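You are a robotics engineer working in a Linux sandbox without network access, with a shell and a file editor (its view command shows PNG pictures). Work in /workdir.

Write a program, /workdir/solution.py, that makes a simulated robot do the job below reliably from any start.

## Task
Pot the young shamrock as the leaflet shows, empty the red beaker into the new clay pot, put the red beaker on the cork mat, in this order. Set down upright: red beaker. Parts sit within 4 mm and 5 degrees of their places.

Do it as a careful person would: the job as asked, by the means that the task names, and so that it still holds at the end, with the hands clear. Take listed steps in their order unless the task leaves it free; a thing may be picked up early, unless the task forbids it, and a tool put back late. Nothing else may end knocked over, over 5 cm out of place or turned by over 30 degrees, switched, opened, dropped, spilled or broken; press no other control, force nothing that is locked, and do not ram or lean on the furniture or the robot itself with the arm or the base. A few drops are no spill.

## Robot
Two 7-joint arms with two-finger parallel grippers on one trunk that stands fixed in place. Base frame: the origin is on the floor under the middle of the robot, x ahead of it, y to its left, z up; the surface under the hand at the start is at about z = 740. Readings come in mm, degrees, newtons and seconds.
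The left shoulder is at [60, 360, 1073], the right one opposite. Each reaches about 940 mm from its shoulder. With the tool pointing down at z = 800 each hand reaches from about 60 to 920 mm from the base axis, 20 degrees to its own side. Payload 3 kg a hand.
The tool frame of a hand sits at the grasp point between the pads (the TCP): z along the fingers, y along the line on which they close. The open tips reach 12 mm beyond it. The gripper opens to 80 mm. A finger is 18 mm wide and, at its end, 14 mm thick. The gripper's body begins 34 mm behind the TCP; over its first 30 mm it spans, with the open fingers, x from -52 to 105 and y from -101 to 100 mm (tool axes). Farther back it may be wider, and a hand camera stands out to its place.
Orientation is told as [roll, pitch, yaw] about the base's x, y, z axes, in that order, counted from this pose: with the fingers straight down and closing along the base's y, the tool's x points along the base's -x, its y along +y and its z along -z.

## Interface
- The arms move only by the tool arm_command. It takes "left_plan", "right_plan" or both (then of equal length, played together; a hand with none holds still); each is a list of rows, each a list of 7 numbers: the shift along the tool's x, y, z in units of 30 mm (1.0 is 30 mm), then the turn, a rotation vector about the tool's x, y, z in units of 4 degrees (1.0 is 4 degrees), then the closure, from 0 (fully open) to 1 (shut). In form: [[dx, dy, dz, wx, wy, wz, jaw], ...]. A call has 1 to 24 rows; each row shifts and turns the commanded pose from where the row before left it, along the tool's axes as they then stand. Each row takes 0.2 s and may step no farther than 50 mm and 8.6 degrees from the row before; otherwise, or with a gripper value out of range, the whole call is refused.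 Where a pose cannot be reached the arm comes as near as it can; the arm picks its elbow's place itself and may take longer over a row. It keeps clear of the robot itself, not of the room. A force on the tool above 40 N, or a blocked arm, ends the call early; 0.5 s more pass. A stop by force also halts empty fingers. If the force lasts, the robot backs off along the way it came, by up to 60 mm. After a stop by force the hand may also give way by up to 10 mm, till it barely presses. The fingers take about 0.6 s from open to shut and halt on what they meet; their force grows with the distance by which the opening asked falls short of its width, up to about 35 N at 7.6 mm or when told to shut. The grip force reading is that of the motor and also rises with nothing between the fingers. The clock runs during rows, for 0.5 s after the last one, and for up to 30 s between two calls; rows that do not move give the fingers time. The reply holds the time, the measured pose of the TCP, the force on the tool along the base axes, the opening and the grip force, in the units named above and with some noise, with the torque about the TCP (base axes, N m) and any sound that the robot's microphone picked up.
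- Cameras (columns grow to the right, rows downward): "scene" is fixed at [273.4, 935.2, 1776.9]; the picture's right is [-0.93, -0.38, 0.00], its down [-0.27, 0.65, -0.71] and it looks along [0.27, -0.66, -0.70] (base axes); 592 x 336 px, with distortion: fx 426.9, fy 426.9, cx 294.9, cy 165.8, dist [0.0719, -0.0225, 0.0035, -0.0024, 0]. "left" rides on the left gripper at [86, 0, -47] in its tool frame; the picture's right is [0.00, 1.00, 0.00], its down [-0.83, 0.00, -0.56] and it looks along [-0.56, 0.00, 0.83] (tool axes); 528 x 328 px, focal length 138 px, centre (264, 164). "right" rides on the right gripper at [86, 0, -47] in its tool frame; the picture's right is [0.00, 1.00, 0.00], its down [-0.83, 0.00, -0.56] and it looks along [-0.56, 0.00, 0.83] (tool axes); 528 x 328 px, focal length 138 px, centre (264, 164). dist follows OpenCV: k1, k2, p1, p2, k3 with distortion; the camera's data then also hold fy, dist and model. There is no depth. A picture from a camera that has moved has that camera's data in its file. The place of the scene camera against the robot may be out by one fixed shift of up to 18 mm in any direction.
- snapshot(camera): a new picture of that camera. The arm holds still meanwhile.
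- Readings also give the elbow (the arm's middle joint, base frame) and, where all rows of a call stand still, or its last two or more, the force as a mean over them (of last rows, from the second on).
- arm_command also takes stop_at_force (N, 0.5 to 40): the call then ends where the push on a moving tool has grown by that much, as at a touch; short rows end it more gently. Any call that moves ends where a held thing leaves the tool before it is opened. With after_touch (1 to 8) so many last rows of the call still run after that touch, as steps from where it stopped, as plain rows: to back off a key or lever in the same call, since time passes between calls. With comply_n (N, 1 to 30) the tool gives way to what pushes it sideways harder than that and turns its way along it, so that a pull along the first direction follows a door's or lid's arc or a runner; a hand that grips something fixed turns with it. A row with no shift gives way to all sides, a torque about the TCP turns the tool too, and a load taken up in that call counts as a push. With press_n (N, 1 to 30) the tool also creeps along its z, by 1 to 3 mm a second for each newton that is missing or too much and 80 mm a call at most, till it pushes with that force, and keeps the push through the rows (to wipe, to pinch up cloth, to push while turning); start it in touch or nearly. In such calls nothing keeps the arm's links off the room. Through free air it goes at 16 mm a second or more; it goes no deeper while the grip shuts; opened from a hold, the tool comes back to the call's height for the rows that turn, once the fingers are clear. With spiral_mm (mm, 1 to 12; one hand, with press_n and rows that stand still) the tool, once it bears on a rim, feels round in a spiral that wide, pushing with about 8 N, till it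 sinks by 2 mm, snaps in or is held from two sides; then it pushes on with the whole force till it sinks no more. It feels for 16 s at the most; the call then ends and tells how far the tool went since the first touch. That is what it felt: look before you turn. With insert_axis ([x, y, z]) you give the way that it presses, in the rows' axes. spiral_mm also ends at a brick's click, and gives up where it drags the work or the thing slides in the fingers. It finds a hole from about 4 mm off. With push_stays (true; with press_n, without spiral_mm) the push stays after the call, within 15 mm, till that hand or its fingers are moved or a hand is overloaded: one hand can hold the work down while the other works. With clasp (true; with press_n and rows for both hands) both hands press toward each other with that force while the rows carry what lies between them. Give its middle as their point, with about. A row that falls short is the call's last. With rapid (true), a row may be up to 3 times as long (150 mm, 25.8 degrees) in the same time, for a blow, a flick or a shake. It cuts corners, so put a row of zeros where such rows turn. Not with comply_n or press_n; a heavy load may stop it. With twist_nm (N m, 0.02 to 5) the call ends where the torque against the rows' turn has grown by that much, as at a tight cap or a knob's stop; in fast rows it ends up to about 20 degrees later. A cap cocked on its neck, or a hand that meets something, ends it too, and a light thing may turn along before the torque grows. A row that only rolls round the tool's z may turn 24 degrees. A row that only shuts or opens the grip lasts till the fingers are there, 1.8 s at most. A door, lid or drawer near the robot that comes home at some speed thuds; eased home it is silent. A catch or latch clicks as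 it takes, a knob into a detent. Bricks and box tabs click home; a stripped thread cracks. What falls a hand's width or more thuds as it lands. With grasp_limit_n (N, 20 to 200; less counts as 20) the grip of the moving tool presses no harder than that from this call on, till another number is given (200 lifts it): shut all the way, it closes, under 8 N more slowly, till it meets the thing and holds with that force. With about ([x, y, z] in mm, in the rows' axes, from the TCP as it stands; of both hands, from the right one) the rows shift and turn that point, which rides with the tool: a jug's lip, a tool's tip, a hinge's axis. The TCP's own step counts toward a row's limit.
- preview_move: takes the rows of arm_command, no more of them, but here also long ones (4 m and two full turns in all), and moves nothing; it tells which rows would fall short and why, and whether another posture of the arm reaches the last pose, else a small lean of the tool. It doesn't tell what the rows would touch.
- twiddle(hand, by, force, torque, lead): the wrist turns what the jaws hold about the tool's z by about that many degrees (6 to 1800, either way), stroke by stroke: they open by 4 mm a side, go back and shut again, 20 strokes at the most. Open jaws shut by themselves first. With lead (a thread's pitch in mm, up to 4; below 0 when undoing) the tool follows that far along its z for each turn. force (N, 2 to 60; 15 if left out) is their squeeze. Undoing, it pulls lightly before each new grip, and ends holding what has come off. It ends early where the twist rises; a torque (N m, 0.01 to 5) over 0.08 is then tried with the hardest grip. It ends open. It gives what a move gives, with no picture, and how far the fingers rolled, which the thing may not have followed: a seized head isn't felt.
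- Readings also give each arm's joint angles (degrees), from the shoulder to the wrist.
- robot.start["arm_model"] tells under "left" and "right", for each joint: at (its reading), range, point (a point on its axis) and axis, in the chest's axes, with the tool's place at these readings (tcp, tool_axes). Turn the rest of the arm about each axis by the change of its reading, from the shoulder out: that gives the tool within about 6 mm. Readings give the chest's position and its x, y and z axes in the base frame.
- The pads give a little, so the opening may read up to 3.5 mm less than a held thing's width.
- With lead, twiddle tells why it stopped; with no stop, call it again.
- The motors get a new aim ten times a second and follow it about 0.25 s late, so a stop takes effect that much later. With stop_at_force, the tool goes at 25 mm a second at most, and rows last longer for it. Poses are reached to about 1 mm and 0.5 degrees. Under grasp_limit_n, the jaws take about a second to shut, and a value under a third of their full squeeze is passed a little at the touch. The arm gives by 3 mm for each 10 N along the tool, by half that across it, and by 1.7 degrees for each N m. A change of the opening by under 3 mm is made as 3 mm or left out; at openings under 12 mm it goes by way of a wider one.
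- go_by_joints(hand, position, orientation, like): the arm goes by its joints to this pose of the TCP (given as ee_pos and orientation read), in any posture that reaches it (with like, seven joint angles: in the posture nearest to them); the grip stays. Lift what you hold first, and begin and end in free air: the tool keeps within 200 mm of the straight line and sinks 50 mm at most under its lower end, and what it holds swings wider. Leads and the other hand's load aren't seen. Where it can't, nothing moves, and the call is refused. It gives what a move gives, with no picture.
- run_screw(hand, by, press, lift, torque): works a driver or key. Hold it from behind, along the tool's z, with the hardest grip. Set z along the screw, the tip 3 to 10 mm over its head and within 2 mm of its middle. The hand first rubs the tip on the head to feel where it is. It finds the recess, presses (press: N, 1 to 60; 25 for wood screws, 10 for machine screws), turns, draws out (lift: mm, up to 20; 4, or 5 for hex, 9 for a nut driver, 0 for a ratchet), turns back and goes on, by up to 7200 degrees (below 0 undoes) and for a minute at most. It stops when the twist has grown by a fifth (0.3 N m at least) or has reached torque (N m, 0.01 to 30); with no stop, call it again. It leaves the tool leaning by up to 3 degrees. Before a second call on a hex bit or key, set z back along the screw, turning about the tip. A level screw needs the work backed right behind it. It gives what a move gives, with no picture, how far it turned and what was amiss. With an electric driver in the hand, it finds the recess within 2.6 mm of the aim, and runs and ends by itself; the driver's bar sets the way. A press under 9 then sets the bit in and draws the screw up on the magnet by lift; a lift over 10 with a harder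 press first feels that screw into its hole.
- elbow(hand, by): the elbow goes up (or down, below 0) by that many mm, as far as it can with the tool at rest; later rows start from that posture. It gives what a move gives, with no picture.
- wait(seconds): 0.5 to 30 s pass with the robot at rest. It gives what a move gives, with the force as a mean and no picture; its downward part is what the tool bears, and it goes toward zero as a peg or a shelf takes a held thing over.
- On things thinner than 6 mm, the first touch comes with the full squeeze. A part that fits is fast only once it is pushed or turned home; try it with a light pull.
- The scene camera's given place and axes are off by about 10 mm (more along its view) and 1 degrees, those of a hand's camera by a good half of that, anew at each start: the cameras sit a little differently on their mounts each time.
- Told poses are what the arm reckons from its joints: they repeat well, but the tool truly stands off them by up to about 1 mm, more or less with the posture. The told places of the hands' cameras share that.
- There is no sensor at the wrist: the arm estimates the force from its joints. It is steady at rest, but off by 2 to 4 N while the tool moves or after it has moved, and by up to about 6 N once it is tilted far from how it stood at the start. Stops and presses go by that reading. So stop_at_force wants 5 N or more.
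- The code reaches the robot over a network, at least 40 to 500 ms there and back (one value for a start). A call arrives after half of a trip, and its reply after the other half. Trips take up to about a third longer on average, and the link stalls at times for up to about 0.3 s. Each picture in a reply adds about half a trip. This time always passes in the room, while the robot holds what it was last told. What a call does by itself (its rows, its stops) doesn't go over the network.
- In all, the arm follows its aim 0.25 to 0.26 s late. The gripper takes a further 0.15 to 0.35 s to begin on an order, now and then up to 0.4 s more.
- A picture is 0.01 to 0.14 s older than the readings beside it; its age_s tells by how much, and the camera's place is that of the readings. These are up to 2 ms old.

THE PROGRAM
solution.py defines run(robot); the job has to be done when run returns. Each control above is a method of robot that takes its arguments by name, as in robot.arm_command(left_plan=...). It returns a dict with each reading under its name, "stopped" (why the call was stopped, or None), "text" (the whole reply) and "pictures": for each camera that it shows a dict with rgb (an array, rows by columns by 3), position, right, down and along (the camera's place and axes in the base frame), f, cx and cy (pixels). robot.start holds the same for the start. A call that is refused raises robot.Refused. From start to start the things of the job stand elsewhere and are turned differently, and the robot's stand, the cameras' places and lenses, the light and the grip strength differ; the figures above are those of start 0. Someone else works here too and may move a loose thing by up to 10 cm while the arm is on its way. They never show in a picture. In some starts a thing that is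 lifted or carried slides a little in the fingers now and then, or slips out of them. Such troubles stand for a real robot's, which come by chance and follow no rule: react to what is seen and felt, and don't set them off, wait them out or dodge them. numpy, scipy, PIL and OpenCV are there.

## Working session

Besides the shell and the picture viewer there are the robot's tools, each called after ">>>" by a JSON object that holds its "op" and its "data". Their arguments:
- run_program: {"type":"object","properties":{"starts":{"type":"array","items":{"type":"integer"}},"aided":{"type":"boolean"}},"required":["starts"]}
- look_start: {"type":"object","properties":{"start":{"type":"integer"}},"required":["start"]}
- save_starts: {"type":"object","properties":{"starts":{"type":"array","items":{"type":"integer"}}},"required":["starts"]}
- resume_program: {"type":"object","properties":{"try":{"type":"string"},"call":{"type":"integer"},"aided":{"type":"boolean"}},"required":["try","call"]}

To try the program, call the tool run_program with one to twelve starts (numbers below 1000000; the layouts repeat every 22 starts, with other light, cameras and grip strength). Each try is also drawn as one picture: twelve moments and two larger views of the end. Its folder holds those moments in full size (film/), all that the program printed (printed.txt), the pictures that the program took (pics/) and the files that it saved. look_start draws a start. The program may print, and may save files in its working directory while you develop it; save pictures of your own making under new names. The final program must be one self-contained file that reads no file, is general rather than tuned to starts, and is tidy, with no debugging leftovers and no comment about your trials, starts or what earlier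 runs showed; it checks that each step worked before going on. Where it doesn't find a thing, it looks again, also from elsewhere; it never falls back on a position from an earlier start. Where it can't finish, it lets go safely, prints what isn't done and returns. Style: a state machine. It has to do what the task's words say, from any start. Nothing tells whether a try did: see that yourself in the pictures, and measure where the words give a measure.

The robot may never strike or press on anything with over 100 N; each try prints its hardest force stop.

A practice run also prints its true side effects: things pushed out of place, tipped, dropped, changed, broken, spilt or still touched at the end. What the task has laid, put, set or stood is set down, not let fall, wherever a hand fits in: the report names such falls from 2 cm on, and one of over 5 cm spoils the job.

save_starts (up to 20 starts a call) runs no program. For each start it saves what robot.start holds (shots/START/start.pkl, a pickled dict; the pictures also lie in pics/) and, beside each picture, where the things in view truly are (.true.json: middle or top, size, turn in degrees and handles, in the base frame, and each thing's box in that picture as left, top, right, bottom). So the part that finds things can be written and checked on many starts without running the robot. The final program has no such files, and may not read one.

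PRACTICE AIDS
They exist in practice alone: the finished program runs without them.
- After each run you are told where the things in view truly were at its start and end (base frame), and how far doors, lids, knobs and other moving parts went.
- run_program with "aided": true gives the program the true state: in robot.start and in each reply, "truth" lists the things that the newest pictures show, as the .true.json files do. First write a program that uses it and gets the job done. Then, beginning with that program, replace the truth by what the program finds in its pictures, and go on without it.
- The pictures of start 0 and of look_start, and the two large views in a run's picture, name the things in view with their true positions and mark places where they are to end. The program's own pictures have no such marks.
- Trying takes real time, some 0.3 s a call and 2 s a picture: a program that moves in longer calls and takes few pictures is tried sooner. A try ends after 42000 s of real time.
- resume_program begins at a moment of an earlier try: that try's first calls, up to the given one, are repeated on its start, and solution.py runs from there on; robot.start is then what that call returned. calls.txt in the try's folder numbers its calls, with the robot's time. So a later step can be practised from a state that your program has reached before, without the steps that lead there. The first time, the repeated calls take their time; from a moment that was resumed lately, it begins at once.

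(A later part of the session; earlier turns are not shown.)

```bash
cd /workdir && cat src/30_eyes.py
```

```text
# ------------------------------------------------------------------------------------------------------ vision

# Spans of hue, saturation and brightness, all from logarithms of the colour against that of the table top.
ANY = (-999.0, 999.0)
COLOURS = {
    "stand": ((20, 42), (0.17, 0.45), (-2.2, -0.35)),
    "saucer": ((174, 200), (0.17, 9.0), ANY),
    "pot": ((21, 37), (0.38, 9.0), ANY),
    "drainage disc": ((28, 80), (0.027, 0.13), (-1.3, 9.0)),
    "pale": ((10, 90), (-1.0, 0.4), (-1.3, 9.0)),
    "coir disc": ((39, 52), (0.42, 0.85), ANY),
    "shamrock": (ANY, (-1.0, 0.25), (-9.0, -0.7)),
    "leaves": ((108, 150), (0.2, 9.0), ANY),
    "label": ((71, 92), (0.45, 9.0), ANY),
    "block": ((38, 57), (0.18, 0.46), (-2.0, -0.38)),
    "beaker": ((0, 19), (0.36, 9.0), ANY),
    "mat": ((50, 63), (0.29, 0.5), (-0.8, 0.3)),
    "leaflet": (ANY, (-1.0, 0.3), (-0.3, 9.0)),
}

# What tells the inside of an outline from the outside, where that is not just the thing's colour against white.
TONES = {"drainage disc": {"drainage disc": 1, "pale": 1}, "shamrock": {"shamrock": 1, "leaves": 1, "leaflet": -0.5}}

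# How each thing is searched for: the colour and height of slices through it, and the turns to try.
SEARCHES = {
    "saucer": ([("saucer", 25)], [0]),
    "pot": ([("pot", 10), ("pot", 45), ("pot", 84)], [0]),
    "beaker": ([("beaker", 10), ("beaker", 70), ("beaker", 135)], [0]),
    "stand": ([("stand", 20)], range(0, 180, 5)),
    "mat": ([("mat", 5)], range(0, 90, 5)),
    "shamrock": ([("shamrock", 8), ("leaves", 80), ("leaves", 100)], [0]),
    "label": ([("label", 22), ("label", 40)], range(-180, 0, 8)),
    "leaflet": ([("leaflet", 130), ("leaflet", 180), ("leaflet", 230)], range(-114, -65, 3)),
    "coir disc": ([("coir disc", 12)], [0]),
}
TABLE_REGION = ((500.0, 1130.0), (-660.0, 660.0))
LEAFLET_REGION = ((840.0, 1200.0), (-660.0, 660.0))

# How far a fit may shift and turn a pose along and about its own axes.
RESTING = (20.0, 20.0, 0.0, 0.0, 0.0, 10.0)
NUDGED = (3.0, 3.0, 0.0, 0.0, 0.0, 1.0)
MOUNTED = (4.0, 4.0, 8.0, 0.6, 0.6, 0.6)

# How many pixels from an outline its edges are looked for, round by round.
NEAR, FAR = (6, 4, 2, 1.5), (14, 9, 6, 4, 2, 1.5)

# The radius of the shamrock's leaves as seen from straight above, all the way round from its x axis.
FOLIAGE = (44.4, 44.8, 47.8, 50.5, 46.5, 38.8, 41.4, 46.0, 45.5, 47.9, 50.1, 47.5, 43.4, 39.4, 41.7, 42.0, 43.2, 44.2,
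           46.5, 43.8, 39.9, 41.7, 42.4, 43.8, 46.6, 47.7, 44.9, 37.7, 37.9, 42.5, 43.0, 44.0, 45.8, 50.0, 42.9, 41.6)
FOLIAGE_HEIGHT, FOLIAGE_EYE = 80.0, 240.0
HOLES = np.vstack([ring(0, 0, 1), ring(16, 0, 6)])

# A measured pose, the share of what was looked at that bears it out, and how many points of it were in sight.
Fit = namedtuple("Fit", "pose support count")
SURE, GONE, FEW = 0.55, 0.3, 40
NEAREST = 30.0


class Camera:
    """What has been learnt about a hand camera: its true seat on the mount, and the colour it gives the table."""

    def __init__(self):
        self.mount, self.white = np.eye(4), None


class View:
    """One picture of a hand camera."""

    def __init__(self, picture, camera, tool, opening, load=None):
        self.rgb, self.camera, self.tool, self.opening = picture["rgb"].astype(np.float32), camera, tool, opening
        self.load = load or World()
        self.told = frame(apply(tool, LENS[None])[0], np.column_stack([picture[k] for k in ("right", "down", "along")]))
        self.focal, self.centre = picture["f"], np.array([picture["cx"], picture["cy"]]) - 0.5
        self.maps = {}

    @property
    def eye(self):
        return place_of(self.told @ self.camera.mount)

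    def project(self, points, mount=None):
        """The pixels of points; those behind the camera land far outside of the picture."""
        pose = self.told @ (self.camera.mount if mount is None else mount)
        local = (points - place_of(pose)) @ pose[:3, :3]
        return np.clip(local[..., :2] / np.maximum(local[..., 2:], 1e-3) * self.focal + self.centre, -2e4, 2e4)

    def likeness(self, colour, softness=1.0):
        """How much each pixel looks like a colour, from 0 to 1."""
        if (colour, softness) not in self.maps:
            rgb = cv2.GaussianBlur(self.rgb, (0, 0), 0.6) / self.camera.white
            red, green, blue = np.moveaxis(np.log(rgb + 0.02), -1, 0)
            hue = (np.degrees(np.arctan2(green - blue, red - green)) + 90) % 360 - 90
            features = hue, np.hypot(green - blue, red - green), np.log(rgb.mean(axis=-1) + 0.02)
            result = np.ones_like(hue)
            for feature, (low, high), soft in zip(features, COLOURS[colour], (5.0, 0.008 + 0.12 * features[1], 0.2)):
                result *= np.clip(0.5 + np.minimum(feature - low, high - feature) / (soft * softness), 0.0, 1.0)
            self.maps[colour, softness] = result.astype(np.float32)
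        return self.maps[colour, softness]

    def unhidden(self, margin, subject=None):
        """1 where the own gripper, grown by a margin, and its load, unless that is the subject, hide nothing."""
        mask = np.ones(self.rgb.shape[:2], np.float32)
        solids = [apply(self.tool, corners(np.array(box) + (-margin, margin)))
                  for box in fingers(self.opening) + [((-20, 20), (-100, 100), (-40, -34))]]
        solids += [apply(pose, SHAPES[name].skin) for name, pose in self.load.without(subject).items()]
        for solid in solids:
            cv2.fillConvexPoly(mask, cv2.convexHull(np.rint(self.project(solid)).astype(np.int32)), 0.0)
        return mask

    @staticmethod
    def sample(image, pixels):
        return map_coordinates(image, [pixels[..., 1], pixels[..., 0]], order=1)

    def in_sight(self, points, world):
        """Whether no thing stands between each point and the camera."""
        lengths = np.minimum(np.arange(3.0, 300.0, 3.0), np.linalg.norm(self.eye - points, axis=1)[:, None])
        rays = points[:, None] + unit(self.eye - points)[:, None] * lengths[..., None]
        return world.distance(rays, 2.0, table=False).min(axis=1, initial=2.0) > 0.5

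    def shown(self, points, world):
        """The pixels of those points that nothing hides."""
        pixels = self.project(points)
        return pixels[(self.sample(self.unhidden(2), pixels) > 0.99) & self.in_sight(points, world)]

    def outline(self, name, pose, world):
        """Points of a thing on its outline, as far as nothing hides them, with their pixels and outward normals."""
        unhidden = cv2.erode(self.unhidden(1.5, name), np.ones((3, 3)), borderValue=0)
        parts, polygons = [(np.zeros((0, 3)), np.zeros((0, 2)))], []
        for hull in SHAPES[name].hulls:
            hull = hull[apply(inverse(self.told) @ pose, hull)[:, 2] > NEAREST / 3]
            if len(hull) < 4:
                continue
            pixels = self.project(apply(pose, hull)).astype(np.float32)
            loop = cv2.convexHull(pixels, returnPoints=False)[:, 0]
            loop = np.append(loop, loop[0])
            shares = np.linspace(0, 1, 32, endpoint=False)[:, None, None]
            points = (hull[loop[:-1]] * (1 - shares) + hull[loop[1:]] * shares).swapaxes(0, 1).reshape(-1, 3)
            steps = np.repeat(np.diff(pixels[loop], axis=0), len(shares), axis=0)
            track = self.project(apply(pose, points)).clip(0, unhidden.shape[::-1])
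            walked = np.concatenate([[0.0], np.cumsum(np.linalg.norm(np.diff(track, axis=0), axis=1) + 1e-6)])
            marks = np.arange(0.5, walked[-1], max(1.5, walked[-1] / 250))
            points = np.column_stack([np.interp(marks, walked, axis) for axis in points.T])
            parts.append((points, unit(steps[np.searchsorted(walked, marks) - 1][:, ::-1] * (1, -1))))
            polygons.append(pixels[loop])
        points, normals = (np.vstack(column) for column in zip(*parts))
        placed = apply(pose, points)
        pixels = self.project(placed)
        free = np.minimum(*(self.sample(unhidden, pixels + side * normals) for side in (3, -3))) > 0.99
        free &= apply(inverse(self.told), placed)[:, 2] > NEAREST
        for polygon in polygons if len(polygons) > 1 else []:
            free &= np.array([cv2.pointPolygonTest(polygon, tuple(p), False) < 0 for p in pixels + normals], bool)
        free[free] = self.in_sight(placed[free], world.without(name))
        return points[free], pixels[free], normals[free]

    def edges(self, colour, pixels, normals, reach):
        """How far along each normal the colour ends, and where such an edge was found."""
        steps = np.arange(-reach - 3, reach + 3.01, 0.25)
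        line = pixels[:, None] + steps[:, None] * normals[:, None]
        rgb = np.stack([self.sample(self.rgb[..., c], line) for c in range(3)], axis=-1)
        rgb = 3 * rgb - 2 * self.camera.white * np.mean(rgb / self.camera.white, axis=-1, keepdims=True)
        tones = TONES.get(colour, {colour: 1, "leaflet": -0.5})
        inner = sum(share * self.likeness(tone, 6) for tone, share in tones.items())
        like = np.cumsum(self.sample(inner, line), axis=1)
        contrast = np.linalg.norm(rgb[:, 15:-9] - rgb[:, 9:-15], axis=-1)
        ending = (like[:, 9:-15] - like[:, :-24] - like[:, 24:] + like[:, 15:-9]) / 9
        peak = np.zeros(contrast.shape, bool)
        peak[:, 1:-1] = (contrast[:, 1:-1] >= contrast[:, :-2]) & (contrast[:, 1:-1] >= contrast[:, 2:])
        score = peak * (contrast > 4) * (ending > 0.05) * ending * contrast
        score *= 1 - 0.4 * (steps[12:-12] / reach) ** 2
        best = score.argmax(axis=1).clip(1, score.shape[1] - 2)
        before, top, after = (np.take_along_axis(contrast, best[:, None] + k, axis=1)[:, 0] for k in (-1, 0, 1))
        fraction = np.clip(0.5 * (before - after) / np.minimum(before - 2 * top + after, -1e-6), -1, 1)
        return steps[best + 12] + 0.25 * fraction, score.max(axis=1, initial=0.0) > 0


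def grid_of(region, cell):
    return np.stack(np.meshgrid(*(np.arange(low, high, cell) for low, high in region), indexing="ij"), axis=-1)


def raised(grid, z):
    return np.concatenate([grid, np.full(grid.shape[:-1] + (1,), float(z))], axis=-1)


def learn_white(views):
    """The table top is the commonest pale colour at the table's height."""
    points = raised(grid_of(((540, 900), (-500, 500)), 8), TABLE).reshape(-1, 3)
    samples = []
    for view in views:
        pixels = view.project(points)
        pixels = pixels[view.sample(view.unhidden(12), pixels) > 0.99]
        samples.append(np.column_stack([view.sample(view.rgb[..., c], pixels) for c in range(3)]))
    samples = np.vstack(samples)
    white = np.median(samples, axis=0)
    for _ in range(3):
        white = np.median(samples[np.ptp(np.log((samples + 2) / white), axis=1) < 0.08], axis=0)
    return white


def search(name, views, world, region=TABLE_REGION, base=TABLE, margin=2.0):
    """The free place where slices through a thing best match its colours in the views, and how well they do."""
    slices, yaws = SEARCHES[name]
    shape, cell = SHAPES[name], 8.0 if name == "leaflet" else 3.0
    grid = grid_of(region, cell)
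    half = int(shape.radius / cell) + 8
    local = grid_of([(-half * cell, (half + 0.5) * cell)] * 2, cell)
    scores = np.zeros((len(yaws),) + grid.shape[:2], np.float32)
    for colour, height in slices:
        points = raised(grid, base + height)
        total, weight = np.zeros(grid.shape[:2], np.float32), np.zeros(grid.shape[:2], np.float32)
        for view in views:
            pixels = view.project(points).astype(np.float32)
            trust = cv2.remap(view.unhidden(margin), pixels, None, cv2.INTER_LINEAR)
            trust *= (300 / np.linalg.norm(points - view.eye, axis=-1)) ** 2
            total += trust * cv2.remap(view.likeness(colour), pixels, None, cv2.INTER_LINEAR)
            weight += trust
        plan = total / (weight + 0.05)
        for score, yaw in zip(scores, yaws):
            section = raised(local, height) @ turning(UP * yaw)
            solid = shape.distance(section) < cell * 0.6
            inside = cv2.fillConvexPoly(np.zeros(solid.shape, np.uint8), cv2.convexHull(
                cv2.findNonZero(solid.astype(np.uint8))), 1)
            gap = cv2.distanceTransform(1 - inside, cv2.DIST_L2, 3)
            around = (gap > 1.5) & (gap < 5)
            if name == "leaflet":
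                # Only the ends of a board tell it from what lies before and behind it.
                around &= np.abs(section[..., 0]) > 215
                inside[np.abs(section[..., 0]) < 165] = 0
            kernel = inside / inside.sum() - 0.7 * around / around.sum()
            score += cv2.filter2D(plan, -1, kernel.astype(np.float32), borderType=cv2.BORDER_CONSTANT) / len(slices)
    scores[:, world.without(name, "mat", "block").distance(raised(grid, base + 10), 30.0, table=False) < 8] = 0
    turn, row, column = np.unravel_index(scores.argmax(), scores.shape)
    return upright(*grid[row, column], base, yaws[turn]), float(scores.max())


def fit(views, world, freedom, reaches=NEAR, cameras=(), about=None):
    """Fit the outlines of some things, and the mounts of some cameras, to the edges in the views.

    The freedom of each thing is told along and about its own axes, or those of the frame given as about.
    """
    starts = {**{name: world[name] for name in freedom}, **{camera: camera.mount for camera in cameras}}
    spreads = {**freedom, **dict.fromkeys(cameras, MOUNTED)}
    unknowns = [(key, axis) for key in starts for axis in np.flatnonzero(spreads[key])]
    values = np.zeros(len(unknowns))

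    def pose_at(key, values):
        change = np.zeros(6)
        for (owner, axis), value in zip(unknowns, values):
            if owner == key:
                change[axis] = value * spreads[key][axis]
        pivot = starts[key] if about is None else about
        return pivot @ frame(change[:3], turning(change[3:])) @ inverse(pivot) @ starts[key]

    def misses(group, values):
        view, name, points, targets, normals = group
        mount = pose_at(view.camera, values) if view.camera in cameras else None
        return np.sum((view.project(apply(pose_at(name, values), points), mount) - targets) * normals, axis=1)

    for reach in reaches:
        groups, counts = [], dict.fromkeys(freedom, 0)
        for view, name in product(views, freedom):
            points, pixels, normals = view.outline(name, pose_at(name, values), world)
            # From very near, a millimetre is more than a pixel and counts as the unit of error.
            zoom = np.maximum(1.0, view.focal / np.linalg.norm(apply(pose_at(name, values), points) - view.eye, axis=1))
            offsets, found = view.edges(name, pixels, normals, reach * (np.median(zoom) if len(zoom) else 1.0))
            counts[name] += len(points)
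            targets = pixels + offsets[:, None] * normals
            groups.append((view, name, points[found], targets[found], (normals / zoom[:, None])[found]))
        errors = np.concatenate([misses(group, values) for group in groups])
        slopes = np.column_stack([np.concatenate([
            (misses(group, values + 0.01 * nudge) - misses(group, values)) / 0.01
            if key in (group[1], group[0].camera) else np.zeros(len(group[2])) for group in groups])
            for (key, _), nudge in zip(unknowns, np.eye(len(unknowns)))])
        step = np.zeros(len(unknowns))
        for scale in reach * np.array([1.0, 0.5, 0.3, 0.2, 0.2]):
            weighted = slopes.T / (1 + ((errors + slopes @ step) / scale) ** 2)
            step = -np.linalg.solve(weighted @ slopes + 10 * np.eye(len(step)), weighted @ errors + 10 * values)
        values += step
        for camera in cameras:
            camera.mount = pose_at(camera, values)
    close = dict.fromkeys(freedom, 0)
    for group in groups:
        close[group[1]] += int(np.sum(np.abs(misses(group, values)) < 0.9))
    return {name: Fit(pose_at(name, values), close[name] / max(counts[name], 1), counts[name]) for name in freedom}


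def darkness(views, world, points):
    """How dark some points look in the views that show them, against the table; 0 if none does."""
    levels = np.concatenate([view.sample(view.rgb[..., 1], view.shown(points, world)) / view.camera.white[1]
                             for view in views])
    return 1 - np.median(levels) if len(levels) else 0.0


def fit_holes(views, region, base):
    """The drainage disc's pose from its seven holes: its colour is too like that of the table."""
    grid, patch = grid_of(region, 1.0), raised(grid_of([(-19, 20)] * 2, 1.0), 0)
    fits = []
    for view in views:
        pixels = view.project(raised(grid, base + SHAPES["drainage disc"].height)).astype(np.float32)
        plan = np.log(cv2.remap(view.rgb[..., 1], pixels, None, cv2.INTER_LINEAR) + 5)
        spread = np.sqrt(np.abs(cv2.blur(plan ** 2, (39, 39)) - cv2.blur(plan, (39, 39)) ** 2) + 1e-4)
        for yaw in range(0, 60, 6):
            holes = np.exp(-np.sum((patch[..., None, :] - apply(upright(yaw=yaw), HOLES)) ** 2, axis=-1) / 7).sum(-1)
            match = cv2.filter2D(plan, -1, (holes.mean() - holes) / (holes.std() * holes.size)) / spread
            place = np.average(grid.reshape(-1, 2), axis=0, weights=np.exp(40 * (match - match.max())).ravel())
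            fits.append(Fit(upright(*place, base), float(match.max()), match.size))
    return max(fits, key=lambda each: each.support)


def fit_foliage(view, pose):
    """The shamrock's pose from the outline of its leaves in a view from above."""
    known = np.fft.rfft(FOLIAGE)[:len(FOLIAGE) // 2] * 2 / len(FOLIAGE)
    circles = np.array([ring(radius, FOLIAGE_HEIGHT, 180) for radius in np.arange(28.25, 58.0, 0.5)])
    # This measure of green is blind to both the grey of the table and the red of the pot.
    green = view.rgb / view.camera.white @ (-0.31, 1.0, -0.69) * cv2.dilate(view.likeness("leaves"), np.ones((5, 5)))
    place = place_of(pose)
    for _ in range(6):
        rays = view.sample(green, view.project(circles + place))
        covered = np.clip((rays / max(np.median(rays[:16]), 0.03) - 0.2) / 0.3, 0.0, 1.0)
        outline = 28 + 0.5 * np.maximum.accumulate(covered[::-1]).sum(axis=0)
        seen = np.fft.rfft(outline)[:len(known)] * 2 / len(outline)
        matches = np.fft.irfft(np.concatenate([[0, 0], (seen * known.conj())[2:]]), 360) * 180
        yaw = matches.argmax()
        offset = seen[1] - known[1] * np.exp(-1j * np.radians(yaw))
        place = place + (offset.real, -offset.imag, 0.0)
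    likeness = matches.max() / (np.linalg.norm(seen[2:]) * np.linalg.norm(known[2:]) + 1e-6)
    return Fit(upright(*place, yaw), likeness ** 2 * (abs(seen[0] - known[0]) < 10), len(outline))


def surroundings(pose, span):
    return [(centre - span, centre + span) for centre in place_of(pose)[:2]]


def fit_leaves(view, world):
    """How much green there is where the shamrock's leaves are thought to be."""
    pose = world["shamrock"]
    heart = view.shown(apply(pose, np.vstack([ring(30, 75, 30), ring(20, 100, 30)])), world.without("shamrock"))
    return Fit(pose, view.sample(view.likeness("leaves"), heart).sum() / max(len(heart), 1), len(heart))


def measure(name, view, world, freedom=NUDGED, about=None):
    """The pose of a thing near the place where it is thought to be."""
    if name == "drainage disc" and name not in view.load:
        return fit_holes([view], surroundings(world[name], 30), world[name][2, 3])
    fits = [fit([view], world, {name: freedom}, reaches, about=about)[name]
            for reaches in ([NEAR] if freedom is NUDGED else [NEAR, FAR])]
    return max(fits, key=lambda each: each.support)
```

```bash
cd /workdir && cat src/40_planner.py
```

```text
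# ------------------------------------------------------------------------------------------------------- grips

# A way to take a thing: the tool's pose in the thing's frame, and how much it is disliked.
Grip = namedtuple("Grip", "tool cost")

# How a thing is handled: its grips, the jaws' opening before the grip, on the thing and by stages after it, the
# squeeze, how far above its seat it may be let go where the hand fits no deeper, and its play in the tool's axes.
Handling = namedtuple("Handling", "grips gap widths release squeeze drop play")


def wall_grips(point, azimuth, lean, depth, sways=(0,)):
    """One finger on each side of a wall that faces an azimuth; the fingers lean inward and may sway along it."""
    return [Grip(backed(frame(point, leaning(azimuth + 180, lean) @ turning(UP * side) @ turning((0, sway, 0))),
                        abs(sway) / 7 - depth), abs(sway) / 20) for side in (90, -90) for sway in sways]


def disc_grips(height):
    return [Grip(backed(frame(UP * (height - 4), leaning(0, lean, camera_up)), 10), lean / 6)
            for lean in (0, 7, 14, 22, 30) for camera_up in (False, True)]


def tuft_grip(azimuth, radius, aside, height, skew, lean, cost):
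    """A pinch on one tuft of leaves: the root ball is too soft to be gripped."""
    place = radius * heading(azimuth) + aside * heading(azimuth + 90) + UP * height
    return Grip(frame(place, leaning(azimuth + 180 + skew, lean)), cost)


HANDLING = {
    "stand": Handling([grip for azimuth in (0, 90, 180)
                       for grip in wall_grips(RECESS + 77.7 * heading(azimuth) + UP * 21, azimuth, 0, 0, (0, 20, -20))],
                      50, (17, 24), (44,), 200, 0, (6, 1, 4, 3, 6, 2)),
    "saucer": Handling(wall_grips((68.7, 0, 26.4), 0, 27, 2), 22, (2.5, 9), (18,), 200, 20, (6, 0.7, 4, 5, 8, 2)),
    "pot": Handling(wall_grips((67.5, 0, 86), 0, 7, 5), 34, (4.5, 12), (24,), 200, 0, (6, 0.7, 4, 4, 8, 2)),
    "drainage disc": Handling(disc_grips(12), 78, (51, 58), (57, 62), 20, 46, (2, 0.3, 1, 0.1, 0.3, 0)),
    "coir disc": Handling(disc_grips(13), 78, (51, 58), (57, 62), 20, 46, (2, 0.3, 1, 0.1, 0.3, 0)),
    "shamrock": Handling([tuft_grip(17, 13, -1.5, 104, -11, 22, 0), tuft_grip(17, 13, -1.5, 104, -11, 29, 0.3),
                          tuft_grip(165, 12, 2, 110, -4, 23, 2), tuft_grip(165, 12, 2, 110, -4, 29, 2.3),
                          tuft_grip(235, 13.5, 0, 105, -13, 13, 6), tuft_grip(306, 14, -6, 107, -13, 15, 10),
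                          tuft_grip(306, 14, -6, 107, -13, 24, 12), tuft_grip(91, 8, 0, 109, -18, 15, 16)],
                         80, (28, 41), (44, 80), 20, 0, (2, 2, 0.5, 2, 2, 0)),
    "label": Handling([Grip(frame(UP * height, leaning(90, lean)), cost)
                       for lean, height, cost in ((20, 38, 0), (28, 38, 1), (35, 38, 2), (13, 42, 1.5), (7, 47, 3))],
                      72, (52, 58), (68,), 200, 0, (3, 0.5, 3, 0.5, 6, 1)),
    "beaker": Handling([Grip(backed(frame(UP * 58, leaning(0, 86, True)), 2), 0)],
                       80, (49, 58), (80,), 200, 0, (6, 0.5, 2, 1, 8, 1)),
}
ROUND = ("saucer", "pot", "drainage disc", "coir disc", "beaker")

# The pour: at each tilt of the beaker, how far its lip is from the pot's axis and above the pot's foot.
POUR = ((0, 100, 250), (30, 90, 226), (60, 74, 172), (85, 62, 116), (100, 59, 104), (116, 58, 104), (128, 58, 115),
        (140, 59, 126), (146, 60, 130))
LIP = np.array([29.0, 0.0, 140.0])


def spins(pose):
    return np.array([pose @ upright(yaw=yaw) for yaw in range(0, 360, 15)])


def placings(name, pose):
    """The goals of setting a thing down. A goal is a sequence of the thing's poses."""
    return (spins(pose) if name in ROUND + ("shamrock",) else pose[None])[:, None]


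def pourings(pot):
    """The goals of pouring from any side; the hand is on either side of the beaker, and turned off the leaves."""
    return np.array([[around @ upright(-radius, 0, height, -15 * np.sign(side)) @ frame(axes=turning((0, tilt, 0)))
                      @ upright(*-LIP, side) for tilt, radius, height in POUR]
                     for around in spins(pot) for side in (90, -90, 60, -60)])


# ---------------------------------------------------------------------------------------------------- planning

STANDOFF = 45.0

Transfer = namedtuple("Transfer", "cost arm name start grip joints goals")
Delivery = namedtuple("Delivery", "path goal")


def densified(poses, step=25.0, turn=10.0):
    dense = [poses[0]]
    for first, second in zip(poses, poses[1:]):
        count = int(max(np.divide(apart(first, second), (step, turn)))) + 1
        dense += [blend(first, second, share / count) for share in range(1, count + 1)]
    return np.array(dense)


def aloft(tool):
    """A tool pose, raised until the hand passes over everything on the table."""
    return shifted(tool, UP * max(0.0, TABLE + 350 - 100 * tool[2, 2] ** 2 - tool[2, 3]))


def assess(arm, tools, riders, world, margin):
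    """The cost of each sequence of tool poses, infinite if it is out of reach or too tight, and its first posture."""
    count, length = tools.shape[:2]
    gaps = world.clearance(tools.reshape(-1, 4, 4), riders).reshape(count, length).min(axis=1)
    costs, joints = np.full(count, np.inf), np.zeros((count, 7))
    free = (gaps >= margin * arm.caution) & (np.linalg.norm(place_of(tools) - arm.chain.shoulder, axis=-1).max(axis=1) < 1000)
    if free.any():
        postures, strain = arm.chain.solve(tools[free].reshape(-1, 4, 4), arm.caution)
        strain[arm.chain.clearance(postures, world) < 6 * arm.caution] = np.inf
        costs[free] = strain.reshape(-1, length).max(axis=1) + 20 / (gaps[free] + 5)
        joints[free] = postures[::length]
    return costs, joints


def passable(arm, joints, tools, world):
    """The last posture on a way through tool poses; None if the arm cannot follow it or would touch something."""
    postures, strain = arm.chain.trace(joints, densified(tools), arm.caution)
    free = np.isfinite(strain) and arm.chain.clearance(postures, world).min() > 5 * arm.caution - 1
    return postures[-1] if free else None


def assess_picks(arm, name, starts, grip, world):
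    tools = starts @ grip
    before = backed(tools, STANDOFF)
    keys = np.stack([tools, before, shifted(before, UP * 60), np.array([aloft(tool) for tool in before])], axis=1)
    return assess(arm, keys, gripper_points(HANDLING[name].gap), world.without(name), 2.0)


def assess_goals(arm, name, goals, grip, world):
    """The cost and first posture of each goal, and the goals raised to where the hand fits."""
    handling, world = HANDLING[name], world.without(name)
    riders = gripper_points(handling.release[-1])
    if goals.shape[1] > 1:
        riders = np.vstack([gripper_points(handling.widths[1]), apply(inverse(grip), SHAPES[name].skin)])
        return (*assess(arm, goals[:, ::2] @ grip, riders, world, 2.0), goals)
    goals, tight = goals.copy(), np.ones(len(goals), bool)
    for _ in range(handling.drop // 2):
        tight[tight] = world.clearance(goals[tight, 0] @ grip, riders, 3.0) < 1.5
        if not tight.any():
            break
        goals[tight, 0, 2, 3] += 2
    tools = goals[:, 0] @ grip
    return (*assess(arm, np.stack([tools, backed(tools, STANDOFF)], axis=1), riders, world, 1.5), goals)


def carry_path(name, start, end, turn, grip, world):
    """Poses of a thing from start to end, turning it about the vertical and passing low over what is in the way."""
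    count = int(max(np.linalg.norm(place_of(end - start)[:2]) / 25, abs(turn) / 10)) + 2
    track = np.array([frame(place_of(start) + share * place_of(end - start) * (1, 1, 0),
                            turning(UP * turn * (share - 1)) @ end[:3, :3]) for share in np.linspace(0, 1, count)])
    riders = np.vstack([SHAPES[name].skin, apply(grip, gripper_points(HANDLING[name].widths[1]))])
    track[:, 2, 3] = min(start[2, 3], end[2, 3])
    track[[0, -1], 2, 3] = start[2, 3], end[2, 3]
    tight = np.ones(count, bool)
    while tight.any():
        tight[tight] = world.clearance(track[tight], riders) < 22
        track[tight, 2, 3] += 8
    heights = maximum_filter1d(track[:, 2, 3], 5)
    track[:, 2, 3] = np.minimum(np.maximum.accumulate(heights), np.maximum.accumulate(heights[::-1])[::-1])
    return track


def deliver(arm, joints, name, start, goal, grip, world):
    """The way on which an arm takes a held thing from its pose to just above a goal; None if there is none."""
    world = world.without(name)
    turn = wrapped(yaw_of(goal[0]) - yaw_of(start))
    for turn in [turn, turn - 360 * np.sign(turn)][:1 + (abs(turn) > 90)]:
        path = carry_path(name, start, goal[0], turn, grip, world)
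        if passable(arm, joints, np.concatenate([[start], path, goal]) @ grip, world) is not None:
            return Delivery(path, goal)
    return None


def posture_change(first, second):
    return np.abs(first - second) @ (0.3, 0.3, 1.0, 0.3, 1.5, 0.5, 0.5)


def plan_delivery(arm, name, start, goals, world):
    """The best way to one of the goals for the thing that an arm holds."""
    grip = inverse(start) @ arm.pose
    costs, joints, goals = assess_goals(arm, name, goals, grip, world)
    costs += posture_change(joints, arm.joints) + np.linalg.norm(place_of(goals[:, 0] - start), axis=1) / 100
    ways = (deliver(arm, arm.joints, name, start, goals[k], grip, world)
            for k in np.argsort(costs)[:12] if np.isfinite(costs[k]))
    return next(filter(None, ways), None)


def plan_transfer(arms, name, goals, world):
    """The best arm and grip to take a thing to one of the goals; None if there is none."""
    starts = spins(world[name]) if name in ROUND else world[name][None]
    options = []
    for arm, grip in product(arms, HANDLING[name].grips):
        pick_costs, picks = assess_picks(arm, name, starts, grip.tool, world)
        if np.isfinite(pick_costs).any():
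            goal_costs, places, raised_goals = assess_goals(arm, name, goals, grip.tool, world)
            costs = grip.cost + pick_costs[:, None] + goal_costs + posture_change(picks[:, None], places)
            options += [(Transfer(costs[i, j], arm, name, starts[i], grip.tool, picks[i], goals), raised_goals[j])
                        for i, j in zip(*np.nonzero(np.isfinite(costs)))]
    for transfer, goal in sorted(options, key=lambda option: option[0].cost)[:25]:
        arm, tool = transfer.arm, transfer.start @ transfer.grip
        before = backed(tool, STANDOFF)
        if (passable(arm, transfer.joints, [tool, before, aloft(before)], world.without(name)) is not None
                and deliver(arm, transfer.joints, name, transfer.start, goal, transfer.grip, world)):
            return transfer
    return None


def free_spots(name, world, ground):
    """Places on the known ground where a thing can be put aside, and the room round it there."""
    spots = raised(grid_of(TABLE_REGION, 20.0), TABLE).reshape(-1, 3)
    spots = spots[[cv2.pointPolygonTest(ground, tuple(spot[:2]), True) > 0.7 * SHAPES[name].radius for spot in spots]]
    room = np.min([world.without(name).distance(spots + UP * z, 180.0, table=False) for z in (3, 80)], axis=0)
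    room -= SHAPES[name].radius
    return spots[room > 14], room[room > 14]


def spread_spots(arms, name, world, ground, central):
    """A few free spots, well apart: the roomy and near ones first, and if asked those that both arms reach."""
    spots, room = free_spots(name, world, ground)
    reaches = [np.linalg.norm((spots - arm.chain.shoulder)[:, :2], axis=1) for arm in arms]
    reach = np.max(reaches, axis=0) if central else np.min(reaches, axis=0) + 30
    costs = np.maximum(reach, 730) / 30 + 100 / room + np.linalg.norm(spots - place_of(world[name]), axis=1) / 300
    for _ in range(8):
        if np.isfinite(costs).any():
            spot = spots[costs.argmin()]
            costs[np.linalg.norm(spots - spot, axis=1) < 55] = np.inf
            yield spot


def pickable(arms, name, world):
    starts = spins(world[name]) if name in ROUND else world[name][None]
    return any(np.isfinite(assess_picks(arm, name, starts, grip.tool, world)[0]).any()
               for arm, grip in product(arms, HANDLING[name].grips))


def plan_detour(arms, name, goals, world, ground, other, limit):
    """Put the thing itself, or another one that is in its way, aside, so that the transfer costs less than a limit."""
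    if not pickable(arms, other, world):
        return None
    for spot in spread_spots(arms, other, world, ground, other == name):
        options = []
        for yaw in range(0, 360, 60) if other == name == "shamrock" else [0]:
            aside = upright(*spot, yaw)
            second = plan_transfer(arms, name, goals, world.moved(other, aside))
            if second and second.cost < limit:
                any_turn = other in ROUND or other != name
                options.append((second.cost, placings(other, aside) if any_turn else aside[None, None]))
        for _, asides in sorted(options, key=lambda option: option[0]):
            first = plan_transfer(arms, other, asides, world)
            if first:
                return first
    return None


def plan_step(arms, name, goals, world, ground, loose):
    """The next transfer toward taking a thing to a goal; it may put a loose thing, or this one, aside first."""
    direct = plan_transfer(arms, name, goals, world)
    if direct and direct.cost < 15:
        return direct
    limit = direct.cost - 6 if direct else np.inf
    for other in loose:
        freed = other != name and plan_transfer(arms, name, goals, world.without(other))
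        detour = freed and freed.cost < limit and plan_detour(arms, name, goals, world, ground, other, limit)
        if detour:
            return detour
    return (name in loose and plan_detour(arms, name, goals, world, ground, name, limit)) or direct


def assembled(world, stand):
    return World({**world, "stand": stand, **{name: stand @ seat for name, seat in SEATS.items()}})


def workable(arms, world, stand):
    """Whether the label can be put in, and the soil poured, with the stand in this pose."""
    done = assembled(world, stand).without("beaker")
    if min(np.linalg.norm((place_of(done["pot"]) - arm.chain.shoulder)[:2]) for arm in arms) > 840:
        return False
    label = plan_transfer(arms, "label", done["label"][None, None], done.moved("label", world["label"]))
    return label and label.cost < 15 and any(np.isfinite(assess_goals(
        arm, "beaker", pourings(done["pot"]), HANDLING["beaker"].grips[0].tool, done)[0]).any() for arm in arms)


def plan_stand(arms, world, ground):
    """The smallest move of the stand that makes it workable; None if there is none."""
    moves = [(distance / 42 + abs(turn) / 26 + 3 * (distance > 42 or abs(turn) > 26), distance * heading(azimuth), turn)
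             for distance in (0, 21, 42, 70, 100, 140) for azimuth in range(0, 360 if distance else 1, 30)
             for turn in (0, 13, -13, 26, -26, 50, -50, 90, -90, 135, -135, 180)]
    skin = SHAPES["stand"].skin
    for _, shift, turn in sorted(moves, key=lambda move: move[0]):
        stand = shifted(world["stand"], shift) @ upright(yaw=turn)
        if (min(cv2.pointPolygonTest(ground, tuple(p[:2]), True) for p in apply(stand, skin[::7])) > -15
                and world.without("stand").clearance(stand[None], skin, table=False)[0] > 10
                and workable(arms, world, stand)):
            transfer = plan_transfer(arms, "stand", stand[None, None], world)
            if transfer:
                return transfer
    return None


def plan_view(arm, eye, target, world):
    """The easiest tool pose that has the camera at the eye with the target well in view, and its posture."""
    axes = [leaning(azimuth, lean) for azimuth in range(0, 360, 20) for lean in (-28, -14, 0, 14)]
    tools = np.array([frame(eye - a @ LENS, a) for a in axes if (a @ GAZE) @ unit(target - eye) > 0.925])
    costs, joints = assess(arm, tools[:, None], gripper_points(80), world, 12.0)
    best = np.argmin(costs + posture_change(joints, arm.joints))
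    return (tools[best], joints[best]) if np.isfinite(costs[best]) else None


def plan_peek(arm, name, start, target, side, world):
    """The way to a pose from which the camera of a loaded hand sees the target past one side of the load."""
    grip = inverse(start) @ arm.pose
    goals = []
    for axes in (spins(start) @ grip)[:, :3, :3]:
        eye = target - 380 * unit(axes @ (GAZE + (0, 0.9 * side, 0)) - 0.3 * UP)
        goals.append([frame(eye - axes @ LENS, axes) @ inverse(grip)])
    return plan_delivery(arm, name, start, np.array(goals), world)
```

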